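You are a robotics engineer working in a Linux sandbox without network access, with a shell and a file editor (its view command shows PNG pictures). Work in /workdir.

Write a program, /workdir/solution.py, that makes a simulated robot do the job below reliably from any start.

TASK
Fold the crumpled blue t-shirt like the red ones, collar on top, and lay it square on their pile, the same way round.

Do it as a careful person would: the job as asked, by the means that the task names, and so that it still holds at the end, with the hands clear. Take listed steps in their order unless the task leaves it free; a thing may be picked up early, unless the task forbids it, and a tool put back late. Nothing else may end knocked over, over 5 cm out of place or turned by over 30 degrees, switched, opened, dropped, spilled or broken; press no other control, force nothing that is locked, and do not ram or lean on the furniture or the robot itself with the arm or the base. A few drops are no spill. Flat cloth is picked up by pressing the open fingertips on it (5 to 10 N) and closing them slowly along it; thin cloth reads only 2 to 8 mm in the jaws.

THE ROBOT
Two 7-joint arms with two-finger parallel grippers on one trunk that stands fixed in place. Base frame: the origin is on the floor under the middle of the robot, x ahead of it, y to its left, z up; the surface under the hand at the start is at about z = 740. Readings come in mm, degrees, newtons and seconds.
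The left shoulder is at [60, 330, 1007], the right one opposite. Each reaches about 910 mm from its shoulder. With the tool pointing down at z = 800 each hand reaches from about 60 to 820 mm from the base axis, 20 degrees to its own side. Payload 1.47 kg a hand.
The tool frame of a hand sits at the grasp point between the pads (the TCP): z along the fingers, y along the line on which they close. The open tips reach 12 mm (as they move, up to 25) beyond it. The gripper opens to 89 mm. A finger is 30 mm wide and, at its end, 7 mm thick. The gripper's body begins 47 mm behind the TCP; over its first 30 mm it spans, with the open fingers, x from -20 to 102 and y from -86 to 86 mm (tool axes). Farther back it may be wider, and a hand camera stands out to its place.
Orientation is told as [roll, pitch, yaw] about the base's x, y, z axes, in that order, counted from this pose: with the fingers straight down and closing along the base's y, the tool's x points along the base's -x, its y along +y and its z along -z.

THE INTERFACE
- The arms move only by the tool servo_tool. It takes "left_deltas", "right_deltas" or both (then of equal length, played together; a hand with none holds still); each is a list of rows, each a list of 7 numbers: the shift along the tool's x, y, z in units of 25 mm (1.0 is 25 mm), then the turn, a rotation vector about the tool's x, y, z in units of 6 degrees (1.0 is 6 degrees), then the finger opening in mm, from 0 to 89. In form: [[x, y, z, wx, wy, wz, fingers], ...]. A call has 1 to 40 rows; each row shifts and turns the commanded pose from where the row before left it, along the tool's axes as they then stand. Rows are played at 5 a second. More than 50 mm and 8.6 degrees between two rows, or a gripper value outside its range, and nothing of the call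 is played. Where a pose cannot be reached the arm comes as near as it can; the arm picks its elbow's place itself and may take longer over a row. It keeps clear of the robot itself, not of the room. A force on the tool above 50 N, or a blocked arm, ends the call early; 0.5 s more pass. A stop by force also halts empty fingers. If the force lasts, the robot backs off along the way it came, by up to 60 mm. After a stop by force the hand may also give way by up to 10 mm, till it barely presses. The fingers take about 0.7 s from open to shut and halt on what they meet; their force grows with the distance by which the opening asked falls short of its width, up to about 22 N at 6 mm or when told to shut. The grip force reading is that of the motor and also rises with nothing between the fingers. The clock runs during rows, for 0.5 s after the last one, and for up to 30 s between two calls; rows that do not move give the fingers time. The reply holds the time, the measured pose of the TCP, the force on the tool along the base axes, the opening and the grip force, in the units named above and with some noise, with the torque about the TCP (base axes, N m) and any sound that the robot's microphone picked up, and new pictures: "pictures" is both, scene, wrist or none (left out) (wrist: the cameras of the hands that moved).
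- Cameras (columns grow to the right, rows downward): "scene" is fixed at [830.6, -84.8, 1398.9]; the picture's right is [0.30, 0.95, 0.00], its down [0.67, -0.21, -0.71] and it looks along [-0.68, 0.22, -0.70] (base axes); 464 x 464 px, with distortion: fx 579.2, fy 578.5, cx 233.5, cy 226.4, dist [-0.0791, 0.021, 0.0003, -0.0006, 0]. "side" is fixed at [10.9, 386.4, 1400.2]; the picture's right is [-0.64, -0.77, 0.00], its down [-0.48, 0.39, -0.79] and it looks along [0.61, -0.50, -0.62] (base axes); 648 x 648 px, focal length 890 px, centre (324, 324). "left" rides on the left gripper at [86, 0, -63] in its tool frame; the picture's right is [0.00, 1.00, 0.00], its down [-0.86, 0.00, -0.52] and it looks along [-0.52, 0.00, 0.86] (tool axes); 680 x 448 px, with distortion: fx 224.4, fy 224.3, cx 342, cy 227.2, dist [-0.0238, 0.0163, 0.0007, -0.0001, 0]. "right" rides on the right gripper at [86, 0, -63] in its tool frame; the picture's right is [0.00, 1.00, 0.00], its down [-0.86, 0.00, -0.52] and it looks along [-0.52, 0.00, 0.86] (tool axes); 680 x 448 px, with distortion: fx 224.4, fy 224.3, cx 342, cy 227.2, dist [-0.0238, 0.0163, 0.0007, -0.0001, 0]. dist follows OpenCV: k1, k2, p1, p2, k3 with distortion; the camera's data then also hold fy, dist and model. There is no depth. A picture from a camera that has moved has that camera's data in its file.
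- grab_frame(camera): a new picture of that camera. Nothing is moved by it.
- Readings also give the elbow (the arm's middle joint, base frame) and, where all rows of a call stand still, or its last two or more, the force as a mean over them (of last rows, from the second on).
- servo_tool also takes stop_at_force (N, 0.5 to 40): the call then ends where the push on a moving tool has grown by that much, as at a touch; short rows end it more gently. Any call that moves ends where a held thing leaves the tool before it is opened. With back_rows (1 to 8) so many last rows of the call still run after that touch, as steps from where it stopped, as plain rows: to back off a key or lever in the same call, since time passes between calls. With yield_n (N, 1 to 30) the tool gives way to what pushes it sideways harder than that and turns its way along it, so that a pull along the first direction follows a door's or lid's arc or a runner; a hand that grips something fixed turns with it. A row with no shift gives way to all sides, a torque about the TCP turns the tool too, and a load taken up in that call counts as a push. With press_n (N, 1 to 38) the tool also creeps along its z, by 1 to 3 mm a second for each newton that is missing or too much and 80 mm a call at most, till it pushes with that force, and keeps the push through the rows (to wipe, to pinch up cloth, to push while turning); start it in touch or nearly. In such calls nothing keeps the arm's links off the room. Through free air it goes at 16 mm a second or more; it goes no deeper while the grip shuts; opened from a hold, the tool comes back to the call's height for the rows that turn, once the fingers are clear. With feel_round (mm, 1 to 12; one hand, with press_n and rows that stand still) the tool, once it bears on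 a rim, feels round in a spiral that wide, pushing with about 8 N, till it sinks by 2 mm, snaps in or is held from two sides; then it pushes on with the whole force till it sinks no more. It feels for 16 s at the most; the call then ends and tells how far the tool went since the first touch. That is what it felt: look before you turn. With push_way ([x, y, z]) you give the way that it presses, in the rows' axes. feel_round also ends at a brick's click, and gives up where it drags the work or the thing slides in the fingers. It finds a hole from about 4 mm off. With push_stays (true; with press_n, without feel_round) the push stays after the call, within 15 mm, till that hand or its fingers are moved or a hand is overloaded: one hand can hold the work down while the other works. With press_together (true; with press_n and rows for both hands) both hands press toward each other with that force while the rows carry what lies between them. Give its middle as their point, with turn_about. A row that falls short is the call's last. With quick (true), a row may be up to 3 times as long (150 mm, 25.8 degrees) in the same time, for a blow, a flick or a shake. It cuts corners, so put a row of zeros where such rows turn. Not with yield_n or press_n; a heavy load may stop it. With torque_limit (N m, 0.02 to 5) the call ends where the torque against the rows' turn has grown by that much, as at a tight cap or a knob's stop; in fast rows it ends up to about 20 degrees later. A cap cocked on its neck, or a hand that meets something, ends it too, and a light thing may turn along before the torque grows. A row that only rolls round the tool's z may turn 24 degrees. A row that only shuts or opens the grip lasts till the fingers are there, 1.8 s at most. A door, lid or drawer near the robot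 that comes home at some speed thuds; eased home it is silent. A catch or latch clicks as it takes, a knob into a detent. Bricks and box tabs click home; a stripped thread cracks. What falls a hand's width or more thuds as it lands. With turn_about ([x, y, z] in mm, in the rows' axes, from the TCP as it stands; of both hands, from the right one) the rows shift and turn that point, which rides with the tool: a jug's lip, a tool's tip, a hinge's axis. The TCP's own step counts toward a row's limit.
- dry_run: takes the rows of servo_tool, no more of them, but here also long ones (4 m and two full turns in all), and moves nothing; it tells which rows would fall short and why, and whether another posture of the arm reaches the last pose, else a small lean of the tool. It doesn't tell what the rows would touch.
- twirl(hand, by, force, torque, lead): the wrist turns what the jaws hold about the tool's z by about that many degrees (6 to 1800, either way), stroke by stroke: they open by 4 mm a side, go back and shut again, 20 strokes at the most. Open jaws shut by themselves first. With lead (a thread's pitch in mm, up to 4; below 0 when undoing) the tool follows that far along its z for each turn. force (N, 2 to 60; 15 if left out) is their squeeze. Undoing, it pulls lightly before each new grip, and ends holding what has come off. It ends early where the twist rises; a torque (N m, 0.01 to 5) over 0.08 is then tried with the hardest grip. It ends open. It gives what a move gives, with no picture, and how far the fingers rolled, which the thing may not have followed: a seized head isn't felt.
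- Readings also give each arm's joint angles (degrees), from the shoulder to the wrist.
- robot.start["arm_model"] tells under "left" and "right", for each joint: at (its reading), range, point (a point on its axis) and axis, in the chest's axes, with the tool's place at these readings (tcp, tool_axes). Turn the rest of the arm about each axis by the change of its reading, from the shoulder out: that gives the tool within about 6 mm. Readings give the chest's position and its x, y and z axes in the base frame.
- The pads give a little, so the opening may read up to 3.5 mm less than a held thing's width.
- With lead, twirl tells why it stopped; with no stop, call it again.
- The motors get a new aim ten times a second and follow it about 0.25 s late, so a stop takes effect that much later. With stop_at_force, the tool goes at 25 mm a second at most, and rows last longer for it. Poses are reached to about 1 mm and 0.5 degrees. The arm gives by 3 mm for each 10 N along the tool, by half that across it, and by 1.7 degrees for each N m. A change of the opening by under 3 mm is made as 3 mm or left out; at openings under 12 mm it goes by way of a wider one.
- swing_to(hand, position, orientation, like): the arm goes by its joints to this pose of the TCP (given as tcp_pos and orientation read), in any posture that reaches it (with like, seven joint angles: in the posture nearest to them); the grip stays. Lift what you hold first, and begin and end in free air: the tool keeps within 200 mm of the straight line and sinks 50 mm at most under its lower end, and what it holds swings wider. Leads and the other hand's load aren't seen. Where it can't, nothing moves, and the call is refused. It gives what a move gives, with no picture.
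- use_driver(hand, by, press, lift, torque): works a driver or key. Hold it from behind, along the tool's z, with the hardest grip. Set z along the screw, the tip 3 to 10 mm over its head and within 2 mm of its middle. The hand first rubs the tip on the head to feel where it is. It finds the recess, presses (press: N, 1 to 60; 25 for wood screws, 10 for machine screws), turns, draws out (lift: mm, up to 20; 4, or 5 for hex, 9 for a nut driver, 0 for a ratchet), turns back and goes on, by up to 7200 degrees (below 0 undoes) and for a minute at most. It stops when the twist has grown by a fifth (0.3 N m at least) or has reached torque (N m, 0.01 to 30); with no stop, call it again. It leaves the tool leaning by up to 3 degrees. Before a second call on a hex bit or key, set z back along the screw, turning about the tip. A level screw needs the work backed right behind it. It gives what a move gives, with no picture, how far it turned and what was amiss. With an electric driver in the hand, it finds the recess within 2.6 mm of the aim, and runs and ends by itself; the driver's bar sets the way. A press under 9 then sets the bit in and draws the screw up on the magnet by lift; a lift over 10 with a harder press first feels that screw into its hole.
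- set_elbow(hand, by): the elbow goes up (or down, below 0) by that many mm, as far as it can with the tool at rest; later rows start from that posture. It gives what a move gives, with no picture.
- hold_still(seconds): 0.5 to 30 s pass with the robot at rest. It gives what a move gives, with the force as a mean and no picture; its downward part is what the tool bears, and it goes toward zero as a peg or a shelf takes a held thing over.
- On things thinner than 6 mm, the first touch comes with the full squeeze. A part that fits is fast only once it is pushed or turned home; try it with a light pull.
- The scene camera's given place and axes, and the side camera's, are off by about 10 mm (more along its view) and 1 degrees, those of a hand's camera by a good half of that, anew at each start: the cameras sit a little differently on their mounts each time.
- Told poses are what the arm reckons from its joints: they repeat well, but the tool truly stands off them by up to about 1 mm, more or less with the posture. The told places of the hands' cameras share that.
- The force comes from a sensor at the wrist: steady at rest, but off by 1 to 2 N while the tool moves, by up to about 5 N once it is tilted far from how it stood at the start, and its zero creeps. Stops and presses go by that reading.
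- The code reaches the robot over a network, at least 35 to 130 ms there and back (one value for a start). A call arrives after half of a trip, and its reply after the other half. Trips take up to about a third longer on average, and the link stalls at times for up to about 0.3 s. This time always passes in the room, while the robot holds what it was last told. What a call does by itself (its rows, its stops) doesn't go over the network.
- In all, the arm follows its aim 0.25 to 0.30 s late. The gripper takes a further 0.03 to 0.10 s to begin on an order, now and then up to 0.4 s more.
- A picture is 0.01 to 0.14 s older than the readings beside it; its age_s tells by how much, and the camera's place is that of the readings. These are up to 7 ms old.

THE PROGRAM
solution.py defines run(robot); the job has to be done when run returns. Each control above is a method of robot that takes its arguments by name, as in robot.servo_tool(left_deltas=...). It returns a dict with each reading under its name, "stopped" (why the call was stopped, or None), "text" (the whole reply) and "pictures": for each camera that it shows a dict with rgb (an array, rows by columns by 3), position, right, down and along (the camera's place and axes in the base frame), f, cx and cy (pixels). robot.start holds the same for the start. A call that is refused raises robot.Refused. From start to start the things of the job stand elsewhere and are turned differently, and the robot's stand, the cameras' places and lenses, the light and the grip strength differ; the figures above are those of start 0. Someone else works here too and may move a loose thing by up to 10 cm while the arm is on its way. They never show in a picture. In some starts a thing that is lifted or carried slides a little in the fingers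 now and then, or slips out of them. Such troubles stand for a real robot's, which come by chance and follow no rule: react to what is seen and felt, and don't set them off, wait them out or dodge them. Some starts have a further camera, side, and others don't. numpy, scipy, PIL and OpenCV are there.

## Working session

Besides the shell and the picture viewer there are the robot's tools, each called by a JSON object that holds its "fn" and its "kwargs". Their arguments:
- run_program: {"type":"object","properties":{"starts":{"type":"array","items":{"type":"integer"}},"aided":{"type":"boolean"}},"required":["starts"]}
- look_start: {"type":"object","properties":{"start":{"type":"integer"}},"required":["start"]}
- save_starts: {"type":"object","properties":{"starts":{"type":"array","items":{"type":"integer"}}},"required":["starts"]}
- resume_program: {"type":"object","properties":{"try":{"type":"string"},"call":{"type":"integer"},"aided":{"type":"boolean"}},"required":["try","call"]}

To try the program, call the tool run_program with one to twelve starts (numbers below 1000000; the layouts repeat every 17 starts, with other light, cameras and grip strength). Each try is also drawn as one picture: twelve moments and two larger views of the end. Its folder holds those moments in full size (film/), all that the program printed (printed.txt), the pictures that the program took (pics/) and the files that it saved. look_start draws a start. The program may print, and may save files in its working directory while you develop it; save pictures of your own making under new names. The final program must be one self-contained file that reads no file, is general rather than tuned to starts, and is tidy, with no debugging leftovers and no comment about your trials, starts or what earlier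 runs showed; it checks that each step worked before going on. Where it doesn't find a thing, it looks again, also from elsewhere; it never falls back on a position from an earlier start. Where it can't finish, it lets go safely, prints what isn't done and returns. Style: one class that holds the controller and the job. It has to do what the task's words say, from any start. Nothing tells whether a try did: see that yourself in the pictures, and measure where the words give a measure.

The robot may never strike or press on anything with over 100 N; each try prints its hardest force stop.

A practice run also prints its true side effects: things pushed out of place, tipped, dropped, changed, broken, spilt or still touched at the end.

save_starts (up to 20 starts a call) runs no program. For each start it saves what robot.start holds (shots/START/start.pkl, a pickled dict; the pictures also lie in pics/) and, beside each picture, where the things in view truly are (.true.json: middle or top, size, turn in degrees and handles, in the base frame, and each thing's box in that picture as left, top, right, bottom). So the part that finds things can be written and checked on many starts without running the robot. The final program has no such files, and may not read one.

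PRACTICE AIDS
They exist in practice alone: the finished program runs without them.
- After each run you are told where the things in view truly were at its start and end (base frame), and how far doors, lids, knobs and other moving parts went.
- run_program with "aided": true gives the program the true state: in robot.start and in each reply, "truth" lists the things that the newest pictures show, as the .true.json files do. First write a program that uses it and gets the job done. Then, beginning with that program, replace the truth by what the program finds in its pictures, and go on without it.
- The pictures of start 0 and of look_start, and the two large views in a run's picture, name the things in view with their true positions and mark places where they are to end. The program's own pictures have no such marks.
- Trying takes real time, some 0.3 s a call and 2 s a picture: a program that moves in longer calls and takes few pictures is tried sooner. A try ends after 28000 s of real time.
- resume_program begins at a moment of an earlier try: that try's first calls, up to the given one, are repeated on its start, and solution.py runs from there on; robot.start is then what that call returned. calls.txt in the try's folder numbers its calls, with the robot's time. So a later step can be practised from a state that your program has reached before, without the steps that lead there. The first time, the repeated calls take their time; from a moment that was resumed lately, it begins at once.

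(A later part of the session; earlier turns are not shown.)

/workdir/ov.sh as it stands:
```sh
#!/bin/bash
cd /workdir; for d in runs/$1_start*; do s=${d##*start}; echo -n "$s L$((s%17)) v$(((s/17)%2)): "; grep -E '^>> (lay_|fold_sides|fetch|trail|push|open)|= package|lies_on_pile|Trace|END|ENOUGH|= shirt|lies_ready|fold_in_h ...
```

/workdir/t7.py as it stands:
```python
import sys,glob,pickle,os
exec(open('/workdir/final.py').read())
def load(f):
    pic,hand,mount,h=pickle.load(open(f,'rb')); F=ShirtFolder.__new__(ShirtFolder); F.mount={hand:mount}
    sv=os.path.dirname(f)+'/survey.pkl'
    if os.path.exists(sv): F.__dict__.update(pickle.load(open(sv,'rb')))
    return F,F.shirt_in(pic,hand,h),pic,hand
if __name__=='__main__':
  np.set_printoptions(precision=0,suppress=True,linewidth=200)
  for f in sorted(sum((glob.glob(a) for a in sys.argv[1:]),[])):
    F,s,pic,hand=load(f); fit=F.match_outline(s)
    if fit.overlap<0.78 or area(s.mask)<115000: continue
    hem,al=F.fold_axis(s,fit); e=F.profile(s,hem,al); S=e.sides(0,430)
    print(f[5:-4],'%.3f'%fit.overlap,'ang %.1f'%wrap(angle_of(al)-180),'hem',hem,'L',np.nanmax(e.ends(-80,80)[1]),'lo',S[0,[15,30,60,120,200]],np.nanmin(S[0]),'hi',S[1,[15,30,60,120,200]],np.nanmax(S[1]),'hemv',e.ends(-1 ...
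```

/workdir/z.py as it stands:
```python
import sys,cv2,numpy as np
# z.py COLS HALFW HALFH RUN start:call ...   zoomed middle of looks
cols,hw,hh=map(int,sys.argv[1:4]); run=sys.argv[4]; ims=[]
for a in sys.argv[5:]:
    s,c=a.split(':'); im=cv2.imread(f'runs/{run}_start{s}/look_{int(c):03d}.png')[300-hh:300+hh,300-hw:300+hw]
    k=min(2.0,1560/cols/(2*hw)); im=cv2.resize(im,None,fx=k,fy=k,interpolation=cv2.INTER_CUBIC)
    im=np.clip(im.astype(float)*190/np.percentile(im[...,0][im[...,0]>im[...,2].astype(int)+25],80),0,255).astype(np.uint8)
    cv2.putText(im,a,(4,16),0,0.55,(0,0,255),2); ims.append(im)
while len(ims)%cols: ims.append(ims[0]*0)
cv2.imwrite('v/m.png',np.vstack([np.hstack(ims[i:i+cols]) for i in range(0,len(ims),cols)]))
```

```bash
cd /workdir; ./ov.sh 022; python3 t9.py 022; python3 t16.py 022
```

```text
750 L2 v0: 4 ends L 14 trailing corners L 26 shoulders L 40 hem READY FOLD_SIDES 52 68 HALF LAY_ON_PILE 83 [229x183 f-10.3] 102 [229x179 f-9] lies_on_pile True END 244.8 
751 L3 v0: 6 ends L 16 trailing corners L 28 shoulders L 39 hem READY FOLD_SIDES 48 59 71 HALF LAY_ON_PILE 84 [223x204 f-3.85] PUSH_PILE 108 [220x202 f-4.23] lies_on_pile True PUSH_PILE 114 [223x202 f-4.64] lies_on_pile True END 284.2 
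752 L4 v0: 4 ends L 13 trailing corners L 24 shoulders L 36 hem READY FOLD_SIDES 50 67 HALF LAY_ON_PILE 80 [232x186 f-6.76] 97 [224x186 f-10] lies_on_pile True END 237.1 
755 L7 v0: 4 ends L 15 trailing corners L 26 shoulders L 40 hem READY FOLD_SIDES 53 68 70 fold L 83 flank L 94 hem L 106 shoulders L ENOUGH 
759 L11 v0: 4 ends L 16 trailing corners L 26 trailing corners L TRAIL 39 ends FETCH TRAIL 48 ends L 60 tips L 72 trailing corners L 86 tips L 95 flank L 106 flank L ENOUGH 
761 L13 v0: 4 ends L 14 trailing corners L 26 shoulders L 41 hem READY FOLD_SIDES 56 67 76 HALF LAY_ON_PILE 88 [232x198 f4.11] OPEN_UP TRAIL 99 ends L TRAIL 114 ends L 123 125 trailing corners L ENOUGH 
766 L1 v1: 4 ends L 13 trailing corners L 24 shoulders L 37 hem READY FOLD_SIDES 49 !S57 !S58 62 HALF LAY_ON_PILE 78 [216x180 f-4.79] 97 [220x187 f-4.75] lies_on_pile True END 236.8 
771 L6 v1: 4 ends L 13 trailing corners L 27 shoulders L 37 hem READY FOLD_SIDES 52 68 HALF LAY_ON_PILE 84 [234x176 f-8] 100 [223x183 f-3.63] lies_on_pile True END 240.2 
775 L10 v1: 4 ends L 14 trailing corners L 25 shoulders L 38 hem READY FOLD_SIDES 50 !S62 68 HALF LAY_ON_PILE 84 [229x180 f-9] 104 [220x178 f-8.31] lies_on_pile True END 254.3 
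777 L12 v1: 4 ends L 14 trailing corners L 26 shoulders L 40 hem READY FOLD_SIDES 52 72 HALF LAY_ON_PILE 87 [222x169 f-0.721] 103 [224x172 f-4] lies_on_pile True END 252.2 
780 L15 v1: 4 ends L 16 trailing corners L 27 shoulders L 39 hem READY FOLD_SIDES 55 71 HALF LAY_ON_PILE 82 [234x172 f-1.91] 99 [216x172 f-2] lies_on_pile True END 227.9 
781 L16 v1: 4 ends L 13 trailing corners L 25 shoulders L 37 hem READY FOLD_SIDES !S47 !S48 52 66 HALF LAY_ON_PILE 79 [215x181 f-6.18] 96 [213x178 f-4.19] lies_on_pile True END 252.7 
750 table [181. 226.] pile [179. 229.] a-2 fill 0.91 mid [-0.  8.] | out R [-16. -16. -14. -12.] L [ 6.  4. -4. -4.] near [-2.  1. -6.] far [-16.  -2. -13. -10. -18.] | seen [2. 3.] -0.0
751 table [218. 239.] pile [202. 223.] a-4 fill 0.87 mid [-18. -38.] | out R [36. 36. 44. 22.] L [-26. -40. -50. -54.] near [ 16.   7. -10.] far [ -32.  -34.  -29.  -42. -229.] | seen [ -3. -43.] -0.0
752 table [184. 228.] pile [186. 224.] a-1 fill 0.91 mid [-1.  0.] | out R [-6. -6. -4.  0.] L [-12.  -2.  -2. -12.] near [-4. -1. -9.] far [-14.  -4. -13. -12. -24.] | seen [ 2. -1.] 0.0
766 table [179. 213.] pile [187. 220.] a1 fill 0.88 mid [ 9. -3.] | out R [-14. -10. -10.  -2.] L [-16. -12.  -8.  -4.] near [-16. -13. -18.] far [ -6.   5.  -7.  -2. -10.] | seen [ 3. -0.] -0.0
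771 table [177. 231.] pile [183. 223.] a0 fill 0.89 mid [-8. -2.] | out R [-12. -14. -10.  -4.] L [-8. -6. -8. -4.] near [-2.  5.  2.] far [-20. -14. -23. -14. -22.] | seen [2. 1.] -0.0
775 table [178. 226.] pile [178. 220.] a0 fill 0.93 mid [-10.   4.] | out R [-12. -12. -12. -10.] L [ -2.  -4. -10.  -0.] near [ 4.  5. -3.] far [-28. -16. -23. -18. -22.] | seen [1. 3.] -0.0
777 table [167. 219.] pile [172. 224.] a-1 fill 0.93 mid [-7. -6.] | out R [-10.  -8.  -6.  -0.] L [-12. -16. -14. -16.] near [ 2.  5. -0.] far [-18. -12. -23. -17. -28.] | seen [-3. -2.] 0.0
780 table [171. 231.] pile [172. 216.] a-1 fill 0.92 mid [-7. -1.] | out R [ -8. -10.  -8. -10.] L [-12. -14. -16. -12.] near [-5.  1. -0.] far [-28. -28. -27. -12. -20.] | seen [-1.  0.] -0.0
781 table [179. 213.] pile [178. 213.] a0 fill 0.91 mid [2. 4.] | out R [-24. -16. -20. -12.] L [-2. -2. -4. -0.] near [-20. -11. -14.] far [-16. -10. -17. -12. -14.] | seen [2. 2.] 0.0
750 hem [728.  27.] ang -2.4
    40 R [154. 158. 158. 158. 220. 174.] L [161. 162. 159. 158. 220. 168.] collar -1 []
    52 R [80. 79. 83. 82. 86. 93.] L [163. 162. 159. 158. 219. 164.] collar 1 [('r', 283, 219, -2), ('l', 22, 154, 52)]
    68 R [84. 83. 86. 84. 86. 91.] L [71. 74. 87. 91. 89. 86.] collar 0 [('l', 300, -220, 10), ('r', 21, -163, -45)]
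751 hem [ 792. -220.] ang 4.0
    39 R [146. 150. 154. 157. 198. 168.] L [147. 150. 155. 155. 212. 176.] collar -4 []
    48 R [ 92.  91. 100. 116. 186. 153.] L [147. 150. 155. 155. 212. 174.] collar -3 [('r', 40, 151, 59)]
    59 R [ 90.  91. 100.  97.  94.  89.] L [147. 149. 155. 153. 212. 172.] collar -3 [('r', 270, 184, 16)]
    71 R [ 92.  91. 100.  99.  94.  89.] L [ 74.  76.  83.  91.  96. 101.] collar -4 [('l', 274, -215, 4), ('r', 21, -156, -50)]
752 hem [731.  13.] ang 3.4
    36 R [157. 157. 155. 154. 225. 174.] L [151. 151. 155. 162. 212. 175.] collar -5 []
    50 R [83. 87. 89. 88. 90. 94.] L [151. 149. 153. 158. 208. 164.] collar 1 [('r', 317, 238, -21), ('l', 21, 158, 49)]
    67 R [84. 89. 89. 88. 90. 92.] L [68. 63. 63. 75. 73. 84.] collar 5 [('l', 270, -209, 3), ('r', 22, -151, -57)]
755 hem [749.   5.] ang 0.7
    40 R [146. 153. 156. 158. 194. 184.] L [153. 146. 157. 160. 201. 178.] collar 0 []
    53 R [62. 59. 66. 80. 88. 96.] L [155. 146. 153. 154. 195. 168.] collar 6 [('r', 276, 193, 26), ('l', 22, 152, 57)]
    68 R [58. 63. 66. 81. 90. 97.] L [79. 72. 75. 76. 69. 98.] collar 10 [('l', 270, -201, -3), ('r', 21, -154, -55)]
761 hem [733. 130.] ang -0.6
    41 R [155. 155. 156. 157. 210. 184.] L [154. 154. 155. 158. 198. 178.] collar 1 []
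    56 R [85. 81. 74. 79. 82. 82.] L [160. 158. 159. 160. 199. 176.] collar 1 [('r', 318, 216, 2), ('l', 21, 156, 51)]
    67 R [87. 83. 78. 83. 82. 78.] L [ 96.  96.  99. 124. 191. 139.] collar 0 [('l', 40, -158, -50)]
    76 R [85. 81. 76. 81. 80. 76.] L [ 98.  98. 103. 102.  97.  95.] collar -2 [('l', 300, -192, -26)]
766 hem [799.  49.] ang 1.8
    37 R [153. 156. 155. 153. 192. 178.] L [148. 152. 154. 156. 217. 181.] collar 5 []
    49 R [95. 94. 85. 83. 82. 84.] L [150. 152. 154. 156. 215. 179.] collar 5 [('r', 314, 197, 20), ('l', 21, 155, 52)]
    62 R [97. 94. 87. 83. 80. 82.] L [66. 68. 74. 78. 79. 89.] collar 3 [('l', 298, -216, -4), ('r', 34, -150, -56)]
771 hem [735.  46.] ang 1.7
    37 R [156. 157. 157. 159. 202. 191.] L [147. 150. 158. 158. 212. 177.] collar 1 []
    52 R [84. 85. 81. 79. 82. 86.] L [149. 152. 158. 158. 211. 175.] collar 1 [('r', 305, 205, 12), ('l', 22, 157, 50)]
    68 R [86. 85. 85. 81. 82. 82.] L [69. 68. 78. 83. 89. 97.] collar -4 [('l', 298, -212, -3), ('r', 21, -149, -59)]
775 hem [741. 105.] ang 3.4
    38 R [159. 162. 160. 155. 217. 173.] L [155. 155. 157. 160. 211. 179.] collar -3 []
    50 R [80. 82. 90. 91. 93. 93.] L [157. 155. 157. 158. 209. 177.] collar -1 [('r', 312, 231, -12), ('l', 22, 162, 44)]
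    68 R [80. 84. 90. 91. 91. 91.] L [79. 77. 77. 78. 82. 92.] collar -3 [('l', 298, -211, 3), ('r', 22, -157, -49)]
777 hem [744.  21.] ang 3.7
    40 R [154. 156. 156. 157. 202. 184.] L [154. 155. 154. 157. 202. 160.] collar 0 []
    52 R [86. 80. 78. 78. 82. 88.] L [159. 159. 158. 159. 204. 156.] collar -1 [('r', 298, 203, 13), ('l', 21, 155, 51)]
    72 R [87. 80. 79. 80. 82. 86.] L [75. 79. 82. 83. 83. 86.] collar -2 [('l', 298, -204, -10), ('r', 21, -159, -49)]
780 hem [731. 105.] ang 3.9
    39 R [157. 161. 158. 156. 208. 185.] L [151. 153. 156. 161. 214. 173.] collar -2 []
    55 R [77. 78. 82. 80. 85. 89.] L [157. 157. 160. 163. 216. 173.] collar -3 [('r', 297, 209, 11), ('l', 21, 161, 48)]
    71 R [77. 78. 82. 82. 87. 89.] L [79. 77. 80. 83. 84. 89.] collar -3 [('l', 297, -217, 2), ('r', 22, -157, -51)]
781 hem [738.  13.] ang 2.9
    37 R [157. 159. 155. 155. 220. 176.] L [153. 152. 156. 158. 221. 173.] collar -3 []
    52 R [84. 89. 87. 83. 86. 88.] L [155. 153. 156. 158. 221. 171.] collar -2 [('r', 314, 230, -13), ('l', 22, 159, 47)]
    66 R [88. 91. 89. 85. 86. 86.] L [73. 73. 78. 84. 87. 87.] collar -5 [('l', 298, -221, 8), ('r', 22, -154, -52)]
```

```bash
cd /workdir && python3 z.py 9 140 240 022 750:68 751:71 752:67 766:62 771:68 775:68 777:72 780:71 781:66 750:83 751:84 752:80 766:78 771:84 775:84 777:87 780:82 781:79 750:102 751:114 752:97 766:97 771:100 775:104 777:103 780:99 781:96 && cp v/m.png v/m1.png && python3 z.py 6 290 290 022 755:40 755:53 755:68 755:83 755:94 755:106 759:16 759:26 759:39 759:48 759:60 759:72 759:86 759:95 759:106 761:41 761:76 761:88 761:99 761:114 761:125 && cp v/m.png v/m2.png
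```

```text
(no output)
```

View /workdir/v/m1.png

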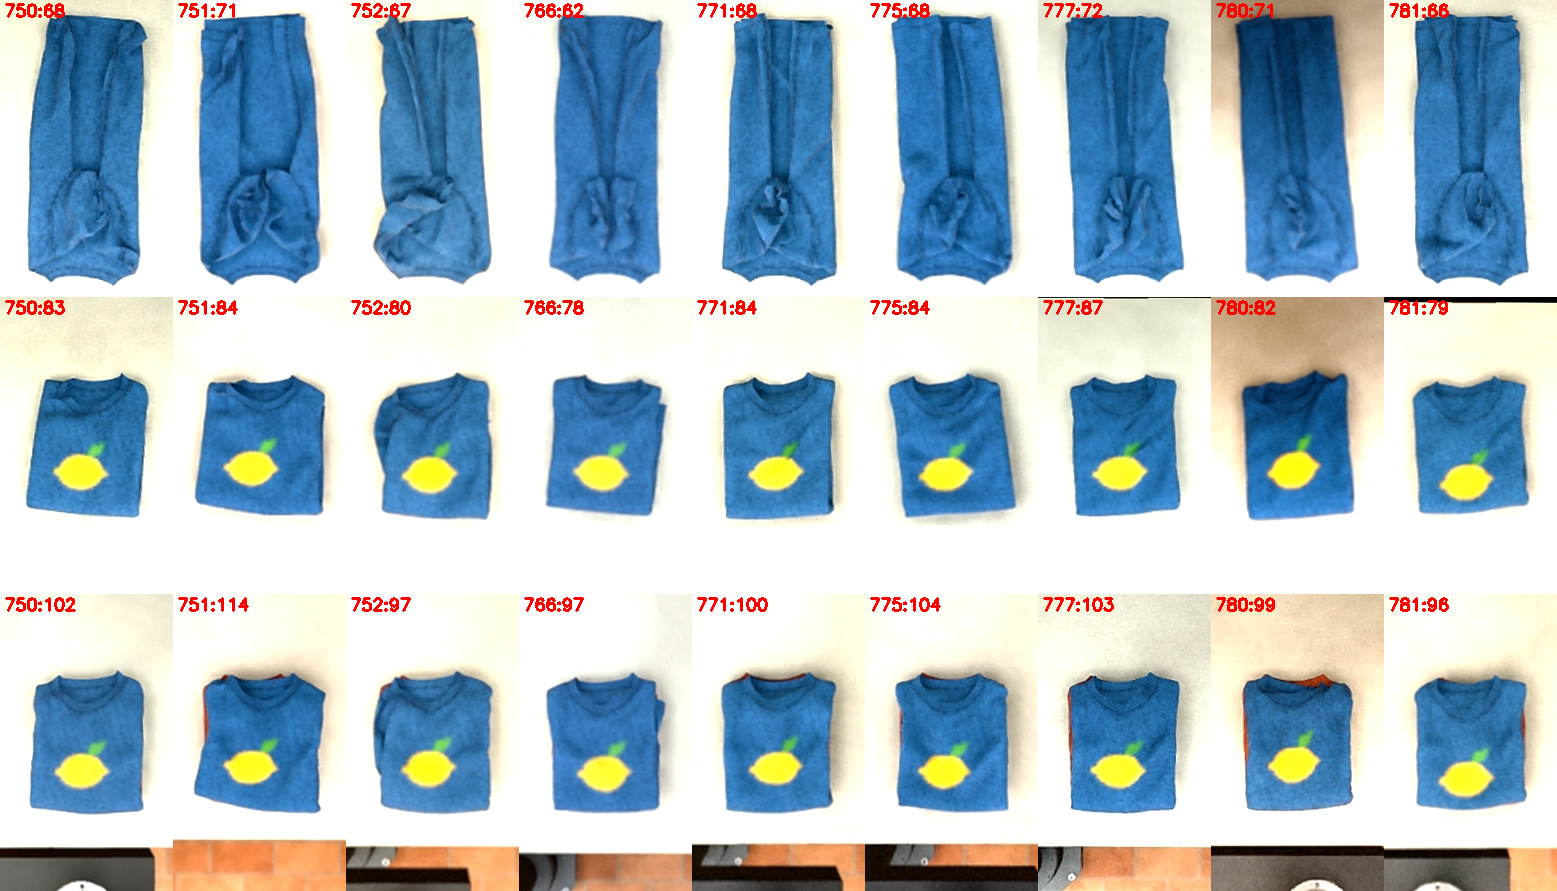

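View /workdir/v/m2.png

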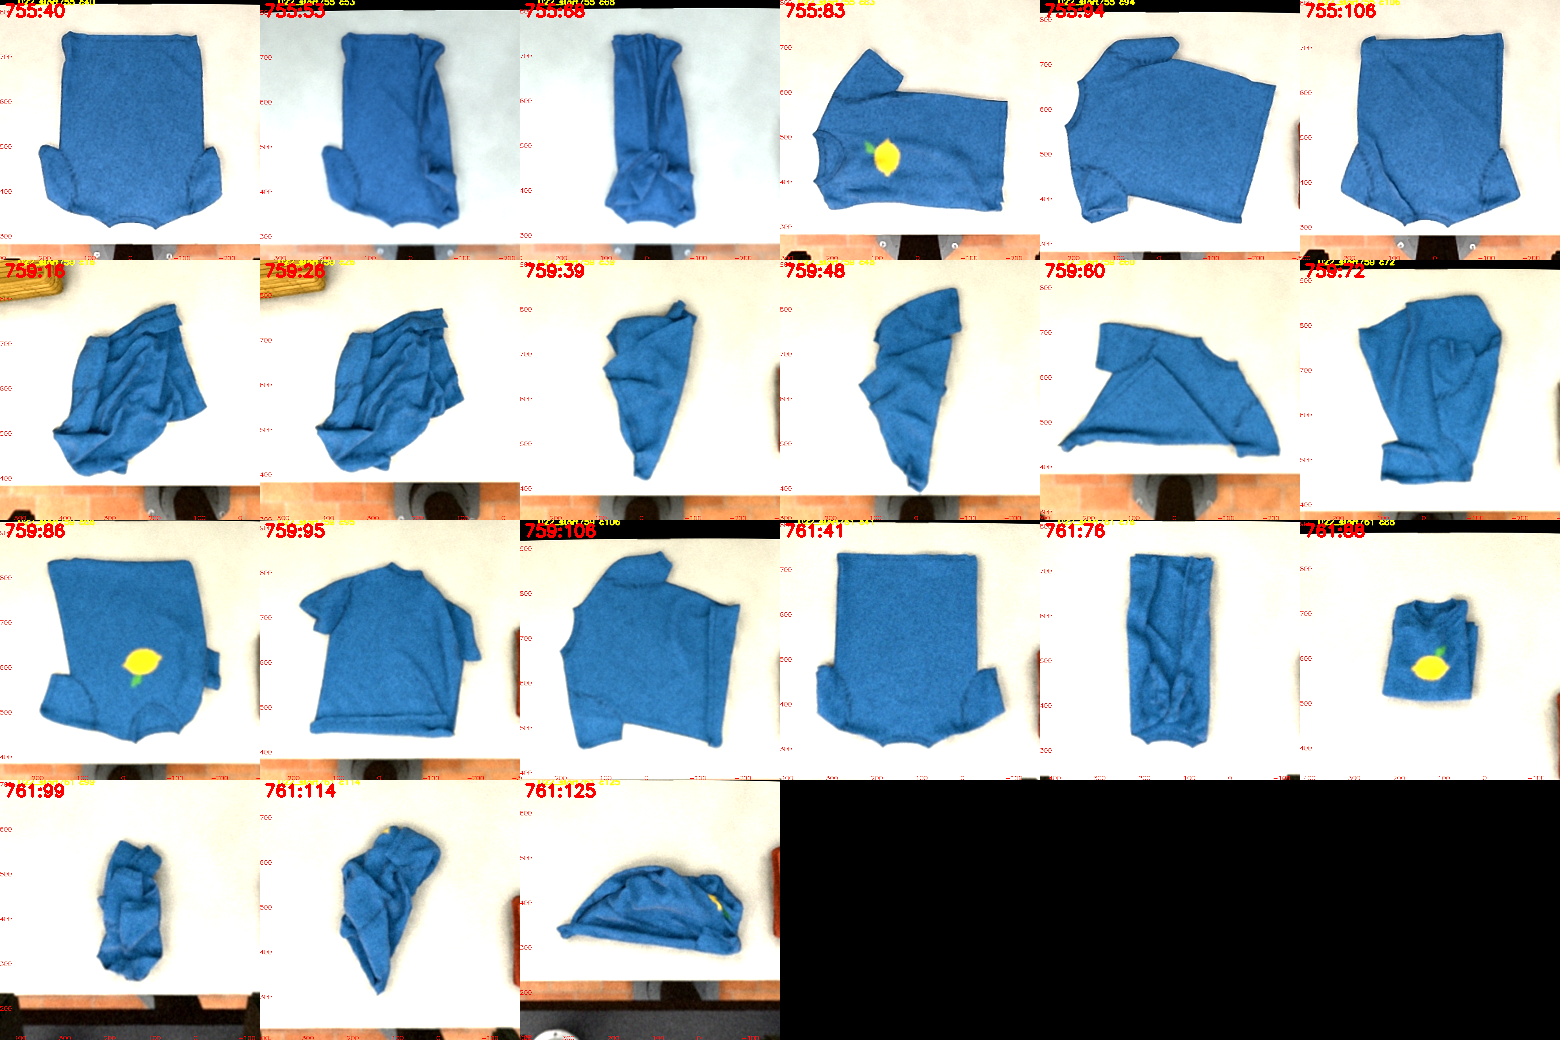

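```bash
cd /workdir && awk '/= shirt 16/{p=1} p' runs/022_start759/log.txt | grep -v -E '  J|print_in' | cut -c1-260 | head -48; ls runs/022_start780/c0[789]*; tail -16 runs/022_start780/log.txt | grep -v '  J' | cut -c1-200
```

```text
  = shirt 16 (centre=590,258 face_up=False whole=True) area 77824.0
   TRUTH [[770, 147, 752], [566, 83, 742], [466, 328, 741], [707, 343, 752], [487, 406, 742]] 0.53 779.0 [[417, 356, 764], [559, 74, 745], [789, 150, 746], [679, 359, 742]]
  = match_outline (overlap=0.542 hem=695,86.4 along=-0.475,0.88)
  = next_lay [trailing corners l:(edge=785,153 out=0.707,-0.707) r:(edge=552,92.4 out=-0.707,-0.707)]
  = match_outline (overlap=0.542 hem=695,86.4 along=-0.475,0.88)
  = lies_ready False
>> lay_by_hem [] 
>> pinch [l:(edge=785,153 out=0.707,-0.707) r:(edge=552,92.4 out=-0.707,-0.707) 54] 
17 t=39.4 re=441 n6 l 793,179,843 o4,28,106 F0,0,-1 w53.6| r 552,92,839 o-3,0,135 F1,0,0 w53.6| 
  = find_edge 786,153
  = find_edge 549,89.5
18 t=42.2 re=455 n7 l 795,179,770 o3,28,106 F-0,0,0 w53.6| r 549,89,764 o-3,-0,135 F0,-0,0 w54.0| 
19 t=43.8 re=468 n1 l 795,179,769 o3,28,106 F0,0,1 w53.6| r 549,89,764 o-3,0,135 F0,0,2 w54.0| 
20 t=44.6 re=475 n1 l 795,179,768 o3,28,106 F0,0,1 w53.6| r 549,89,764 o-3,0,135 F0,0,2 w54.0| 
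21 t=45.5 re=485 n1 l 794,179,768 o3,28,106 F0,0,1 w53.6| r 549,90,764 o-3,0,135 F0,-0,4 w54.0| 
22 t=46.5 re=495 n1 l 795,180,768 o3,28,106 F0,-0,2 w54.0| r 549,90,764 o-3,0,135 F-0,-0,4 w54.0| 
23 t=54.1 re=576 n9 l 769,173,770 o3,28,106 F-1,0,5 w0.0| r 569,109,767 o-3,0,135 F0,0,6 w4.8| 
24 t=55.7 re=591 n4 l 768,173,837 o3,28,106 F-0,0,-0 w40.0| r 568,108,833 o-3,0,135 F0,0,0 w39.6| 
25 t=57.9 re=594 n6 l 534,259,1188 o0,14,-180 F-0,-0,0 w88.4| r 400,-370,1024 o-0,0,-180 F0,-0,-0 w88.8| 
  = shirt 26 (centre=588,262 face_up=False whole=True) area 75088.0
   TRUTH [[754, 138, 750], [571, 94, 742], [466, 328, 741], [707, 343, 752], [487, 406, 742]] 0.52 779.0 [[423, 367, 755], [568, 89, 751], [773, 137, 742], [710, 343, 744]]
  = match_outline (overlap=0.525 hem=694,91.4 along=-0.478,0.879)
  = next_lay [trailing corners l:(edge=769,145 out=0.707,-0.707) r:(edge=563,103 out=-0.707,-0.707)]
  = match_outline (overlap=0.525 hem=694,91.4 along=-0.478,0.879)
  = lies_ready False
>> lay_by_hem [] 
>> pinch [l:(edge=769,145 out=0.707,-0.707) r:(edge=563,103 out=-0.707,-0.707) 54] 
27 t=61.0 re=601 n7 l 778,166,843 o3,16,105 F0,0,0 w53.6| r 562,103,839 o-3,-0,135 F0,-0,0 w54.0| 
  = find_edge 772,142
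  = find_edge 560,100
28 t=63.0 re=611 n7 l 781,163,768 o3,16,105 F0,-0,1 w53.6| r 560,100,764 o-3,0,135 F0,-0,0 w54.0| 
29 t=63.8 re=618 n1 l 780,163,768 o3,16,105 F0,-0,1 w53.6| r 560,100,764 o-3,0,135 F0,0,1 w54.0| 
30 t=64.6 re=626 n1 l 781,162,767 o3,16,105 F-0,0,3 w54.0| r 560,100,764 o-3,0,135 F-0,-0,3 w54.0| 
31 t=65.5 re=634 n1 l 781,162,767 o3,16,105 F0,-0,4 w54.0| r 560,100,764 o-3,0,135 F0,-0,4 w54.3| 
32 t=73.1 re=738 n9 l 756,156,771 o3,16,105 F1,0,7 w3.6| r 580,120,767 o-3,0,135 F-1,-1,6 w4.0| 
33 t=77.7 re=786 n16 l 483,85,1235 o-0,-0,170 F-0,0,-0 w1.6| r 482,-84,1235 o0,0,-170 F0,0,-1 w3.6| 
>> trail [right] 
34 t=80.5 re=811 n3 l 482,84,1235 o-0,-0,170 F-0,0,-0 w0.0| 
35 t=83.1 re=832 n9 l 400,370,1024 o0,-0,180 F0,-0,0 w88.8| r 482,-84,1234 o0,0,-170 F-0,0,-1 w3.6| 
36 t=87.7 re=886 n20 r 443,-0,790 o-0,0,-139 F0,-0,0 w3.6| 
37 t=89.1 re=899 n4 r 443,0,861 o-0,0,-139 F0,0,-0 w39.6| 
38 t=90.6 re=901 n4 l 401,370,1024 o0,0,180 F0,-0,0 w88.8| r 562,1,1187 o0,15,180 F0,0,-0 w88.8| 
  = shirt 39 (centre=643,-11.1 face_up=False whole=True) area 48700.0
   TRUTH [[663, 82, 742], [439, 14, 756], [675, -64, 754], [772, -111, 741], [718, 71, 744]] 0.34 798.0 [[421, -18, 745], [780, -119, 751], [771, 51, 754], [425, 22, 744]]
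  = match_outline (overlap=0.341 hem=445,-99.2 along=0.914,0.407)
  = next_lay [ends l:(edge=422,2.11 out=-0.997,0.0771) r:(edge=818,-81.8 out=0.927,-0.376)]
  = match_outline (overlap=0.341 hem=445,-99.2 along=0.914,0.407)
  = lies_ready False
runs/022_start780/c072_le.cam
runs/022_start780/c072_le.jpg
runs/022_start780/c072_ri.cam
runs/022_start780/c072_ri.jpg
runs/022_start780/c077_le.cam
runs/022_start780/c077_le.jpg
runs/022_start780/c077_ri.cam
runs/022_start780/c077_ri.jpg
runs/022_start780/c078_le.cam
runs/022_start780/c078_le.jpg
runs/022_start780/c078_ri.cam
runs/022_start780/c078_ri.jpg
runs/022_start780/c079_le.cam
runs/022_start780/c079_le.jpg
runs/022_start780/c079_ri.cam
runs/022_start780/c079_ri.jpg
runs/022_start780/c085_le.cam
runs/022_start780/c085_le.jpg
runs/022_start780/c085_ri.cam
runs/022_start780/c085_ri.jpg
runs/022_start780/c091_le.cam
runs/022_start780/c091_le.jpg
runs/022_start780/c091_ri.cam
runs/022_start780/c091_ri.jpg
runs/022_start780/c092_le.cam
runs/022_start780/c092_le.jpg
runs/022_start780/c092_ri.cam
runs/022_start780/c092_ri.jpg
runs/022_start780/c093_le.cam
runs/022_start780/c093_le.jpg
runs/022_start780/c093_ri.cam
runs/022_start780/c093_ri.jpg
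runs/022_start780/c094_le.cam
runs/022_start780/c094_le.jpg
runs/022_start780/c094_ri.cam
runs/022_start780/c094_ri.jpg
91 t=208.3 re=1894 n10 l 625,147,770 o20,0,-178 F-1,4,13 w8.9| r 630,48,769 o-20,0,-177 F0,-2,9 w9.6| 
92 t=210.9 re=1955 n10 l 522,152,1033 o30,8,-175 F-0,0,-0 w7.7| r 528,35,1033 o-30,7,-179 F0,0,-0 w8.9| 
93 t=214.0 re=2036 n11 l 244,-238,1035 o31,13,-176 F-0,1,-0 w7.7| r 244,-354,1032 o-31,13,176 F0,0,-0 w8.9| 
  = print_in None
  = print_in None
94 t=216.7 re=2104 n10 l 380,-238,822 o30,8,-178 F-1,0,0 w7.7| r 381,-354,821 o-30,8,178 F-0,0,0 w8.9| 
95 t=218.5 re=2137 n5 l 380,-184,881 o30,8,-178 F-0,0,-0 w23.5| r 381,-409,882 o-30,8,178 F-0,0,-0 w23.5| 
96 t=221.5 re=2141 n8 l 403,456,1025 o0,-0,-180 F-0,0,0 w88.3| r 401,-285,1024 o-0,-0,180 F0,0,0 w88.8| 
98 t=227.9 re=2148 n3 l 400,458,1024 o-0,0,-180 F-0,0,-0 w88.3| r 317,-296,1188 o-0,14,180 F0,-0,0 w88.8| 
  = shirt 99 (centre=363,-296 face_up=True whole=True) area 34080.0
   TRUTH [[441, -280, 788], [422, -310, 791], [406, -305, 789], [369, -290, 788], [466, -295, 783]] 0.24 827.0 [[264, -213, 800], [273, -386, 784], [465, -372, 786], [469, -209, 782]]
  = package (middle=368,-296 along=1,-5.04e-17 length=216 width=172 fault=-2)
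  = lies_on_pile True
END 227.9
```

```bash
cd /workdir && cat f.py; for s in 766 775 781; do grep '!!' runs/022_start$s/log.txt | cut -c1-300; done
```

```text
# f.py COLS files... : full wrist pictures
import sys,cv2,numpy as np
cols=int(sys.argv[1]); W=1560//cols; ims=[]
for f in sys.argv[2:]:
    im=cv2.imread(f)[60:400,110:570]; im=np.clip(255*(im/255.)**0.7*1.1,0,255).astype(np.uint8); im=cv2.resize(im,(W,W*340//460),interpolation=cv2.INTER_CUBIC)
    cv2.putText(im,f.split('start')[-1][:-4],(4,16),0,0.55,(0,0,255),2); ims.append(im)
while len(ims)%cols: ims.append(ims[0]*0)
cv2.imwrite('v/m.png',np.vstack([np.hstack(ims[i:i+cols]) for i in range(0,len(ims),cols)]))
57 t=158.1 re=1487 n4 l 492,27,796 o-35,15,177 F-1,1,-1 w26.0|  !!left hand out of reach, approached as far as the arm can: row 3 (row 3: joint 6 at its end (1 is at the shoulder); short by 29.0 mm and 0.0 degrees)
58 t=159.4 re=1498 n5 l 490,28,878 o-35,15,176 F-1,1,-1 w26.0| r 403,-384,1023 o0,0,-180 F-0,-0,0 w88.8|  !!left hand out of reach, approached as far as the arm can: row 1 (row 1: joint 6 at its end (1 is at the shoulder); short by 12.0 mm and 0.0 degrees)
62 t=165.8 re=1579 n8 l 435,79,792 o-11,21,-179 F-0,0,1 w2.8|  !!left hand out of reach, approached as far as the arm can: row 6 (row 6: joint 1, 6 at its end (1 is at the shoulder); short by 5.0 mm and 8.0 degrees)
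47 t=132.9 re=1259 n4 r 409,38,804 o36,15,-172 F-0,0,-0 w26.0|  !!right hand out of reach, approached as far as the arm can: row 3 (row 3: joint 6 at its end (1 is at the shoulder); short by 9.0 mm and 0.0 degrees)
48 t=134.9 re=1265 n5 l 401,420,1024 o0,0,180 F0,0,0 w88.4| r 406,36,876 o36,15,-172 F0,0,0 w26.0|  !!right hand out of reach, approached as far as the arm can: row 1 (row 1: joint 5, 6 at its end (1 is at the shoulder); short by 13.0 mm and 0.0 degrees)
```

```bash
cd /workdir && R=runs/022_start; python3 f.py 5 ${R}780/c09[1-4]_le.jpg ${R}780/c094_ri.jpg $(ls ${R}771/c*_le.jpg | tail -4) $(ls ${R}771/c*_ri.jpg | tail -1) ${R}759/c017_le.jpg ${R}759/c023_le.jpg ${R}759/c027_le.jpg ${R}759/c032_le.jpg ${R}759/c033_le.jpg
```

```text
(no output)
```

View /workdir/v/m.png

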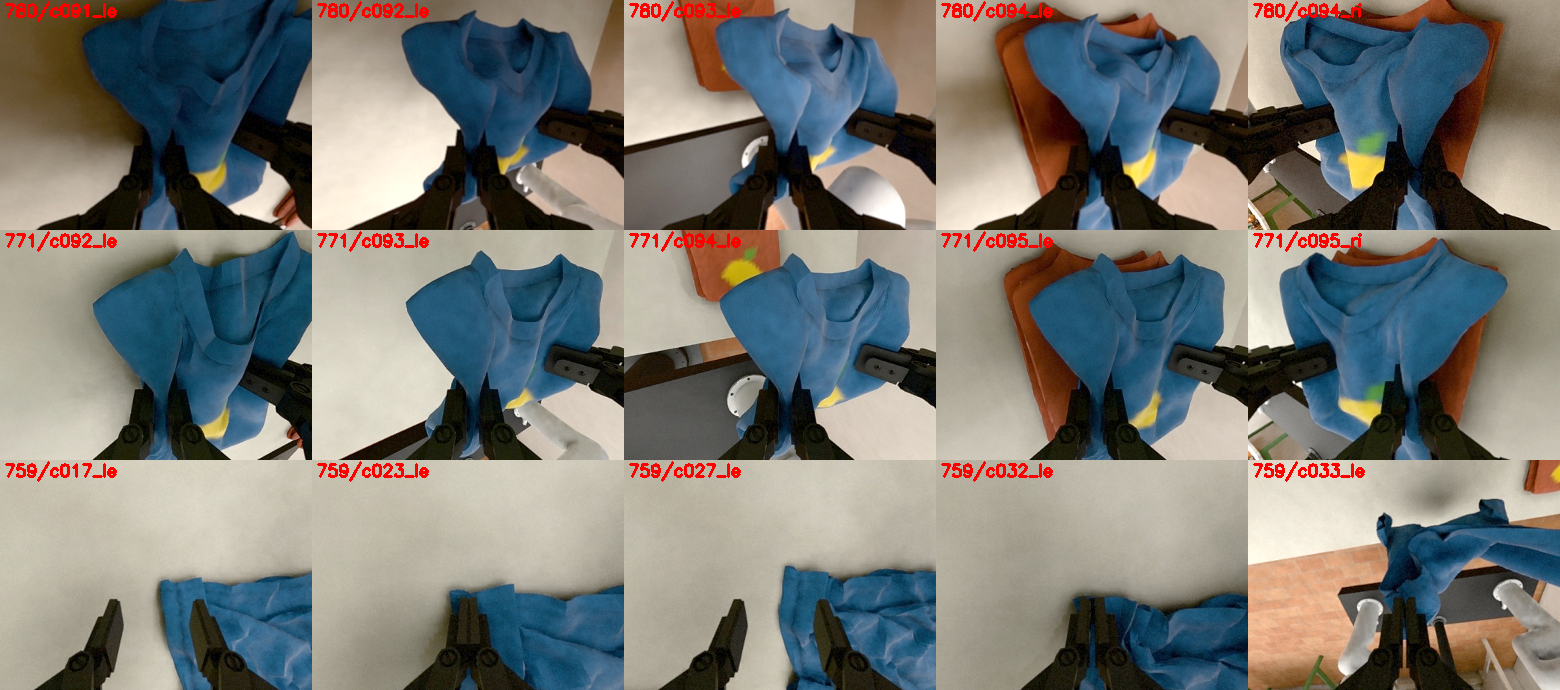

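```bash
cd /workdir && python3 - <<'E'
import cv2,glob,numpy as np
ims=[]
for d in ['021_start723','021_start740','021_start736','022_start775','022_start780','022_start771','022_start750','022_start781']:
    f=sorted(glob.glob(f'runs/{d}/film/*.png'))[-1]; im=cv2.imread(f)
    b=(im[...,0].astype(int)-im[...,2]>40); ys,xs=np.nonzero(b)
    if len(xs)==0: continue
    cx,cy=int(np.median(xs)),int(np.median(ys)); P=cv2.copyMakeBorder(im,200,200,200,200,0)
    c=P[cy+200-80:cy+200+100,cx+200-95:cx+200+95]; c=cv2.resize(c,(390,370),interpolation=cv2.INTER_CUBIC); cv2.putText(c,d[4:],(4,16),0,0.55,(0,0,255),2); ims.append(c)
while len(ims)%4: ims.append(ims[0]*0)
cv2.imwrite('v/m.png',np.vstack([np.hstack(ims[i:i+4]) for i in range(0,len(ims),4)]))
E
grep -h TRUTH runs/022_start7{50,51,52,66,71,75,77,80,81}/log.txt | awk -F'] ' '{print $2}' | awk '$1<0.6{printf "%s/%s ", $1,$2} END{print ""}' | cut -c1-900
```

```text
0.24/813.0 0.5/785.0 0.5/778.0 0.27/777.0 0.27/820.0 0.24/813.0 0.55/789.0 0.54/776.0 0.29/780.0 0.28/820.0 0.28/819.0 0.24/813.0 0.51/789.0 0.47/795.0 0.27/788.0 0.27/826.0 0.24/813.0 0.54/794.0 0.48/778.0 0.26/776.0 0.26/820.0 0.24/813.0 0.53/785.0 0.47/785.0 0.27/778.0 0.26/822.0 0.24/813.0 0.5/778.0 0.27/777.0 0.26/820.0 0.24/813.0 0.57/782.0 0.48/784.0 0.26/780.0 0.25/818.0 0.24/813.0 0.55/779.0 0.49/790.0 0.27/781.0 0.24/827.0 0.24/813.0 0.53/782.0 0.5/782.0 0.25/779.0 0.25/822.0 
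```

View /workdir/v/m.png

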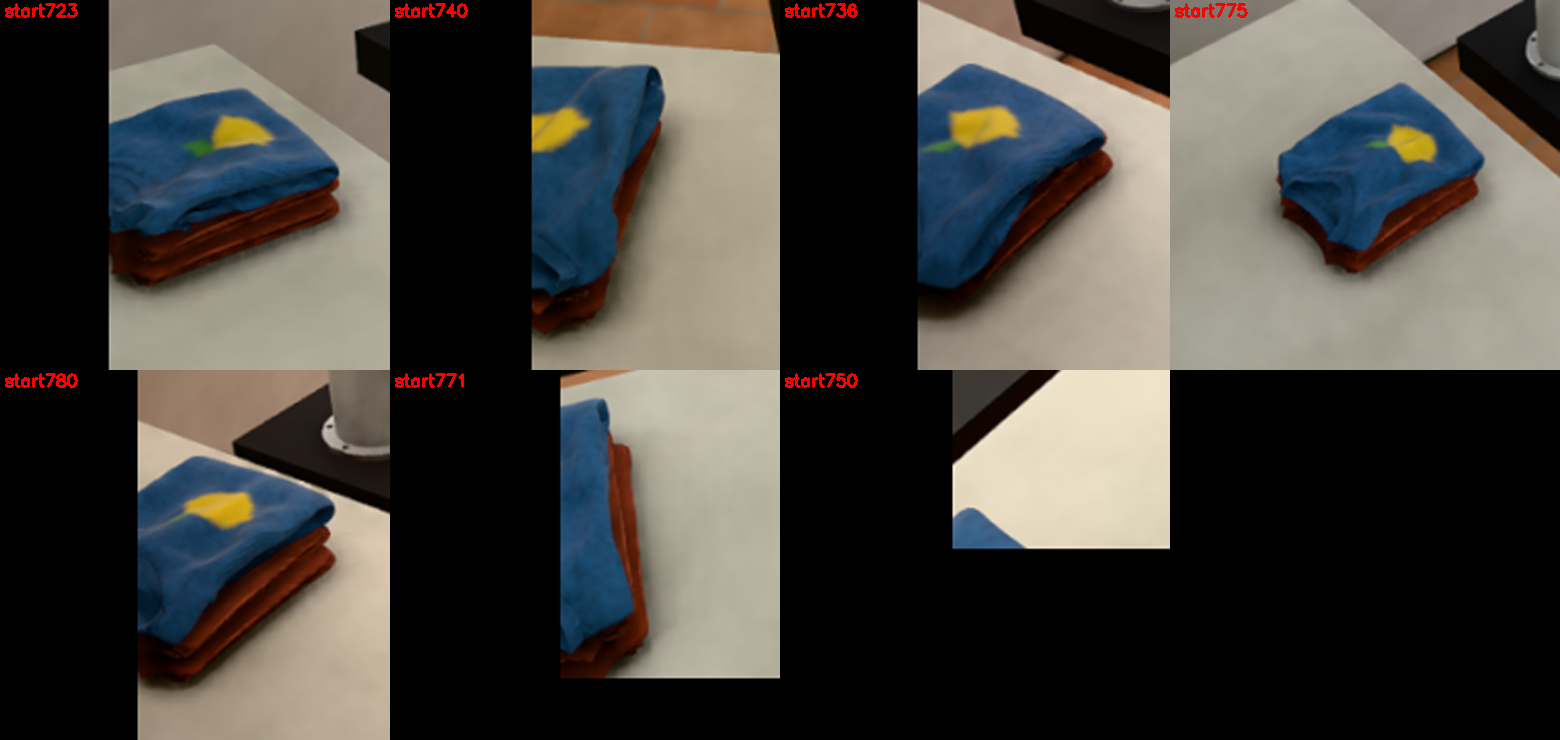

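```bash
cd /workdir && awk '/= shirt 88/{p=1} p' runs/022_start761/log.txt | grep -v -E '  J|print_in|match_out|lies_ready|find_edge' | cut -c1-210 | head -60; awk '/= shirt 86/{p=1} p' runs/022_start759/log.txt | grep -E 'match_out|next_lay|= shirt' | cut -c1-210
```

```text
  = shirt 88 (centre=613,125 face_up=True whole=True) area 40484.0
   TRUTH [[684, 156, 749], [683, 72, 749], [615, 105, 752], [601, 164, 745], [731, 121, 742]] 0.29 778.0 [[513, 41, 754], [732, 49, 758], [725, 203, 748], [524, 236, 758]]
  = package (middle=621,126 along=0.995,-0.0995 length=232 width=198 fault=4.11)
>> open_up [0.995,-0.0995] 
>> pinch [l:(edge=731,66.9 out=0.995,-0.0995)] 
89 t=205.6 re=1970 n5 l 401,504,1027 o0,-0,180 F0,0,-1 w88.8| r 400,-234,1025 o0,0,180 F0,0,-0 w88.8| 
91 t=209.7 re=1977 n7 l 740,67,848 o3,20,95 F0,1,2 w47.7| r 400,-234,1025 o-0,-0,-180 F-0,1,-0 w88.8| 
92 t=211.8 re=1990 n7 l 741,65,768 o4,20,95 F-1,1,5 w48.0| 
93 t=218.8 re=2081 n8 l 719,63,771 o4,20,95 F0,0,6 w4.8| 
>> trail [left] 
94 t=220.4 re=2101 n3 r 400,-234,1024 o-0,-0,-180 F-0,0,-1 w88.8| 
95 t=223.1 re=2140 n10 l 710,66,1179 o-17,29,90 F-0,0,-0 w2.4| r 400,-234,1024 o0,0,-180 F-0,0,-0 w88.8| 
96 t=228.2 re=2215 n22 l 324,136,787 o0,0,144 F0,-0,1 w2.4| 
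97 t=229.6 re=2234 n4 l 324,135,858 o0,0,144 F0,-0,-1 w39.7| 
98 t=231.0 re=2244 n4 l 456,135,1187 o-0,14,-180 F0,0,-0 w88.3| r 400,-233,1024 o-0,0,180 F0,0,-0 w88.8| 
  = shirt 99 (centre=415,150 face_up=False whole=True) area 34536.0
   TRUTH [[528, 168, 741], [559, 107, 751], [443, 100, 791], [510, 184, 779], [303, 198, 764]] 0.25 799.0 [[299, 217, 749], [276, 120, 752], [541, 88, 749], [576, 180, 742]]
  = next_lay [ends l:(edge=574,169 out=0.991,0.137) r:(edge=265,136 out=-0.991,-0.133)]
>> lay_by_tips [] a:True
>> pinch [l:(edge=574,169 out=0.991,0.137) r:(edge=265,136 out=-0.991,-0.133)] 
100 t=234.3 re=2251 n7 l 575,170,842 o4,-0,98 F-0,-0,-0 w48.3| r 265,136,841 o4,0,-82 F0,0,-1 w48.0| 
101 t=236.3 re=2269 n7 l 578,170,765 o4,-0,98 F-1,1,3 w48.8| r 275,138,770 o4,0,-83 F2,-1,10 w49.3| 
102 t=237.2 re=2284 n1 l 578,170,765 o4,-0,98 F-0,0,3 w48.8| r 275,138,770 o4,0,-82 F1,-0,8 w49.3| 
103 t=237.9 re=2295 n1 l 578,170,765 o4,-0,98 F-1,1,2 w48.8| r 274,138,771 o4,0,-82 F1,0,6 w48.8| 
104 t=238.7 re=2308 n1 l 578,170,765 o4,-0,98 F-1,1,3 w48.8| r 273,138,771 o4,0,-82 F0,0,6 w48.8| 
105 t=239.5 re=2320 n1 l 578,170,765 o4,-0,98 F-1,1,3 w48.8| r 273,138,771 o4,0,-82 F0,-0,6 w48.3| 
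106 t=246.5 re=2443 n8 l 556,166,768 o3,0,98 F1,0,4 w2.9| r 295,142,774 o4,0,-82 F-3,-0,10 w5.6| 
107 t=252.3 re=2510 n21 l 524,242,1244 o-0,-0,169 F-0,0,-0 w1.9| r 443,28,1247 o0,8,-137 F0,1,-1 w5.1| 
108 t=257.7 re=2566 n30 l 560,352,1245 o-2,4,169 F-0,0,-1 w1.9| r 403,-81,1248 o0,8,-137 F0,0,-0 w0.0| stopped in row 24 (right hand): the held thing left the tool; the commanded pose is now the measured one
>> trail [left] 
109 t=260.1 re=2589 n3 r 404,-80,1247 o0,8,-137 F0,0,-1 w0.0| 
110 t=262.1 re=2606 n7 l 561,352,1244 o-2,4,169 F-0,0,-1 w1.9| r 400,-234,1024 o0,0,180 F-0,1,-0 w88.8| 
111 t=266.6 re=2641 n19 l 324,136,790 o-0,-0,144 F0,0,-0 w1.9| 
112 t=268.0 re=2650 n4 l 324,136,859 o0,0,144 F0,0,-1 w40.0| 
113 t=269.4 re=2651 n4 l 454,136,1188 o0,14,-180 F0,0,-0 w88.8| r 400,-233,1025 o0,0,180 F0,0,-0 w88.8| 
  = shirt 114 (centre=523,128 face_up=False whole=True) area 45424.0
   TRUTH [[445, 179, 756], [453, 167, 753], [677, 77, 743], [553, 184, 779], [563, 87, 746]] 0.32 803.0 [[312, 141, 744], [628, 4, 745], [679, 119, 749], [445, 226, 762]]
  = next_lay [ends l:(edge=308,140 out=-0.998,0.063) r:(edge=675,69.7 out=0.951,-0.31)]
>> lay_by_tips [] a:True
>> pinch [l:(edge=308,140 out=-0.998,0.063) r:(edge=675,69.7 out=0.951,-0.31)] 
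115 t=272.6 re=2658 n7 l 311,141,841 o-4,-0,86 F0,0,-0 w47.7| r 676,77,844 o-4,12,-108 F0,0,-0 w48.0| 
116 t=275.4 re=2677 n7 l 313,139,765 o-4,-0,86 F1,-0,3 w48.0| r 678,76,770 o-4,12,-108 F-0,-1,4 w48.3| 
117 t=279.0 re=2715 n8 l 338,137,767 o-4,0,86 F0,0,7 w3.2| r 656,83,771 o-4,12,-109 F1,-0,4 w4.5| 
118 t=284.6 re=2760 n21 l 436,270,1244 o0,0,171 F0,-0,-0 w3.2| r 528,-0,1247 o0,16,-145 F0,0,-1 w4.5| 
119 t=287.7 re=2782 n24 l 418,318,1244 o0,0,171 F1,-1,-1 w3.2| r 546,-49,1247 o0,16,-145 F-0,2,-1 w4.5| stopped in row 12 (right hand): the forc
120 t=293.2 re=2828 n24 l 356,327,777 o-0,0,179 F1,-2,0 w3.2| r 357,-52,778 o-0,0,-137 F1,2,1 w4.5| 
121 t=295.1 re=2842 n6 l 317,326,847 o-0,0,179 F0,-0,0 w30.1| r 316,-53,847 o-0,0,-137 F-1,1,-1 w30.1| 
122 t=296.8 re=2846 n5 l 456,137,1188 o0,14,180 F0,-0,-1 w88.8| r 401,-233,1025 o0,0,-180 F-0,0,-0 w88.8| 
  = shirt 123 (centre=381,88.6 face_up=False whole=True) area 54860.0
   TRUTH [[409, 242, 744], [417, 219, 744], [332, -69, 762], [406, 120, 780], [446, -1, 744]] 0.38 805.0 [[296, -76, 747], [407, -80, 755], [456, 214, 759], [331, 317, 742]]
124 t=298.3 re=2849 n3 l 324,115,1187 o-0,14,180 F1,0,-1 w88.8| r 401,-233,1025 o0,0,-180 F0,0,-1 w88.8| 
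  = shirt 125 (centre=381,90.3 face_up=False whole=True) area 55788.0
   TRUTH [[409, 242, 744], [417, 219, 744], [332, -69, 762], [406, 120, 780], [446, -1, 744]] 0.38 805.0 [[296, -76, 747], [407, -80, 755], [456, 214, 759], [331, 317, 742]]
  = next_lay [trailing corners l:(edge=429,237 out=0.707,0.707) r:(edge=453,-42.6 out=0.707,-0.707)]
>> lay_by_hem [] 
>> pinch [l:(edge=429,237 out=0.707,0.707) r:(edge=453,-42.6 out=0.707,-0.707) 54] 
126 t=301.3 re=2856 n6 l 430,237,841 o3,0,135 F0,-0,-0 w54.1| r 453,-43,841 o-3,0,-135 F-0,0,-0 w54.1| 
ENOUGH
  = shirt 86 (centre=645,-7.12 face_up=True whole=True) area 126432.0
  = match_outline (overlap=0.858 hem=862,16.4 along=-0.988,-0.156)
  = next_lay [tips l:(edge=835,171 out=0.733,0.68) r:(edge=836,-139 out=0.804,-0.595)]
  = match_outline (overlap=0.858 hem=862,16.4 along=-0.988,-0.156)
  = shirt 95 (centre=617,-17.3 face_up=False whole=True) area 113188.0
  = match_outline (overlap=0.782 hem=388,10.4 along=0.986,-0.166)
  = next_lay [flank l:(edge=741,182 out=0.166,0.986) r:(edge=438,162 out=0.166,0.986)]
  = match_outline (overlap=0.782 hem=388,10.4 along=0.986,-0.166)
  = shirt 106 (centre=661,3.28 face_up=False whole=True) area 125604.0
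  = match_outline (overlap=0.831 hem=598,-229 along=0.274,0.962)
  = next_lay [flank l:(edge=453,145 out=-0.962,0.274) r:(edge=455,-163 out=-0.962,0.274)]
  = match_outline (overlap=0.831 hem=598,-229 along=0.274,0.962)
```

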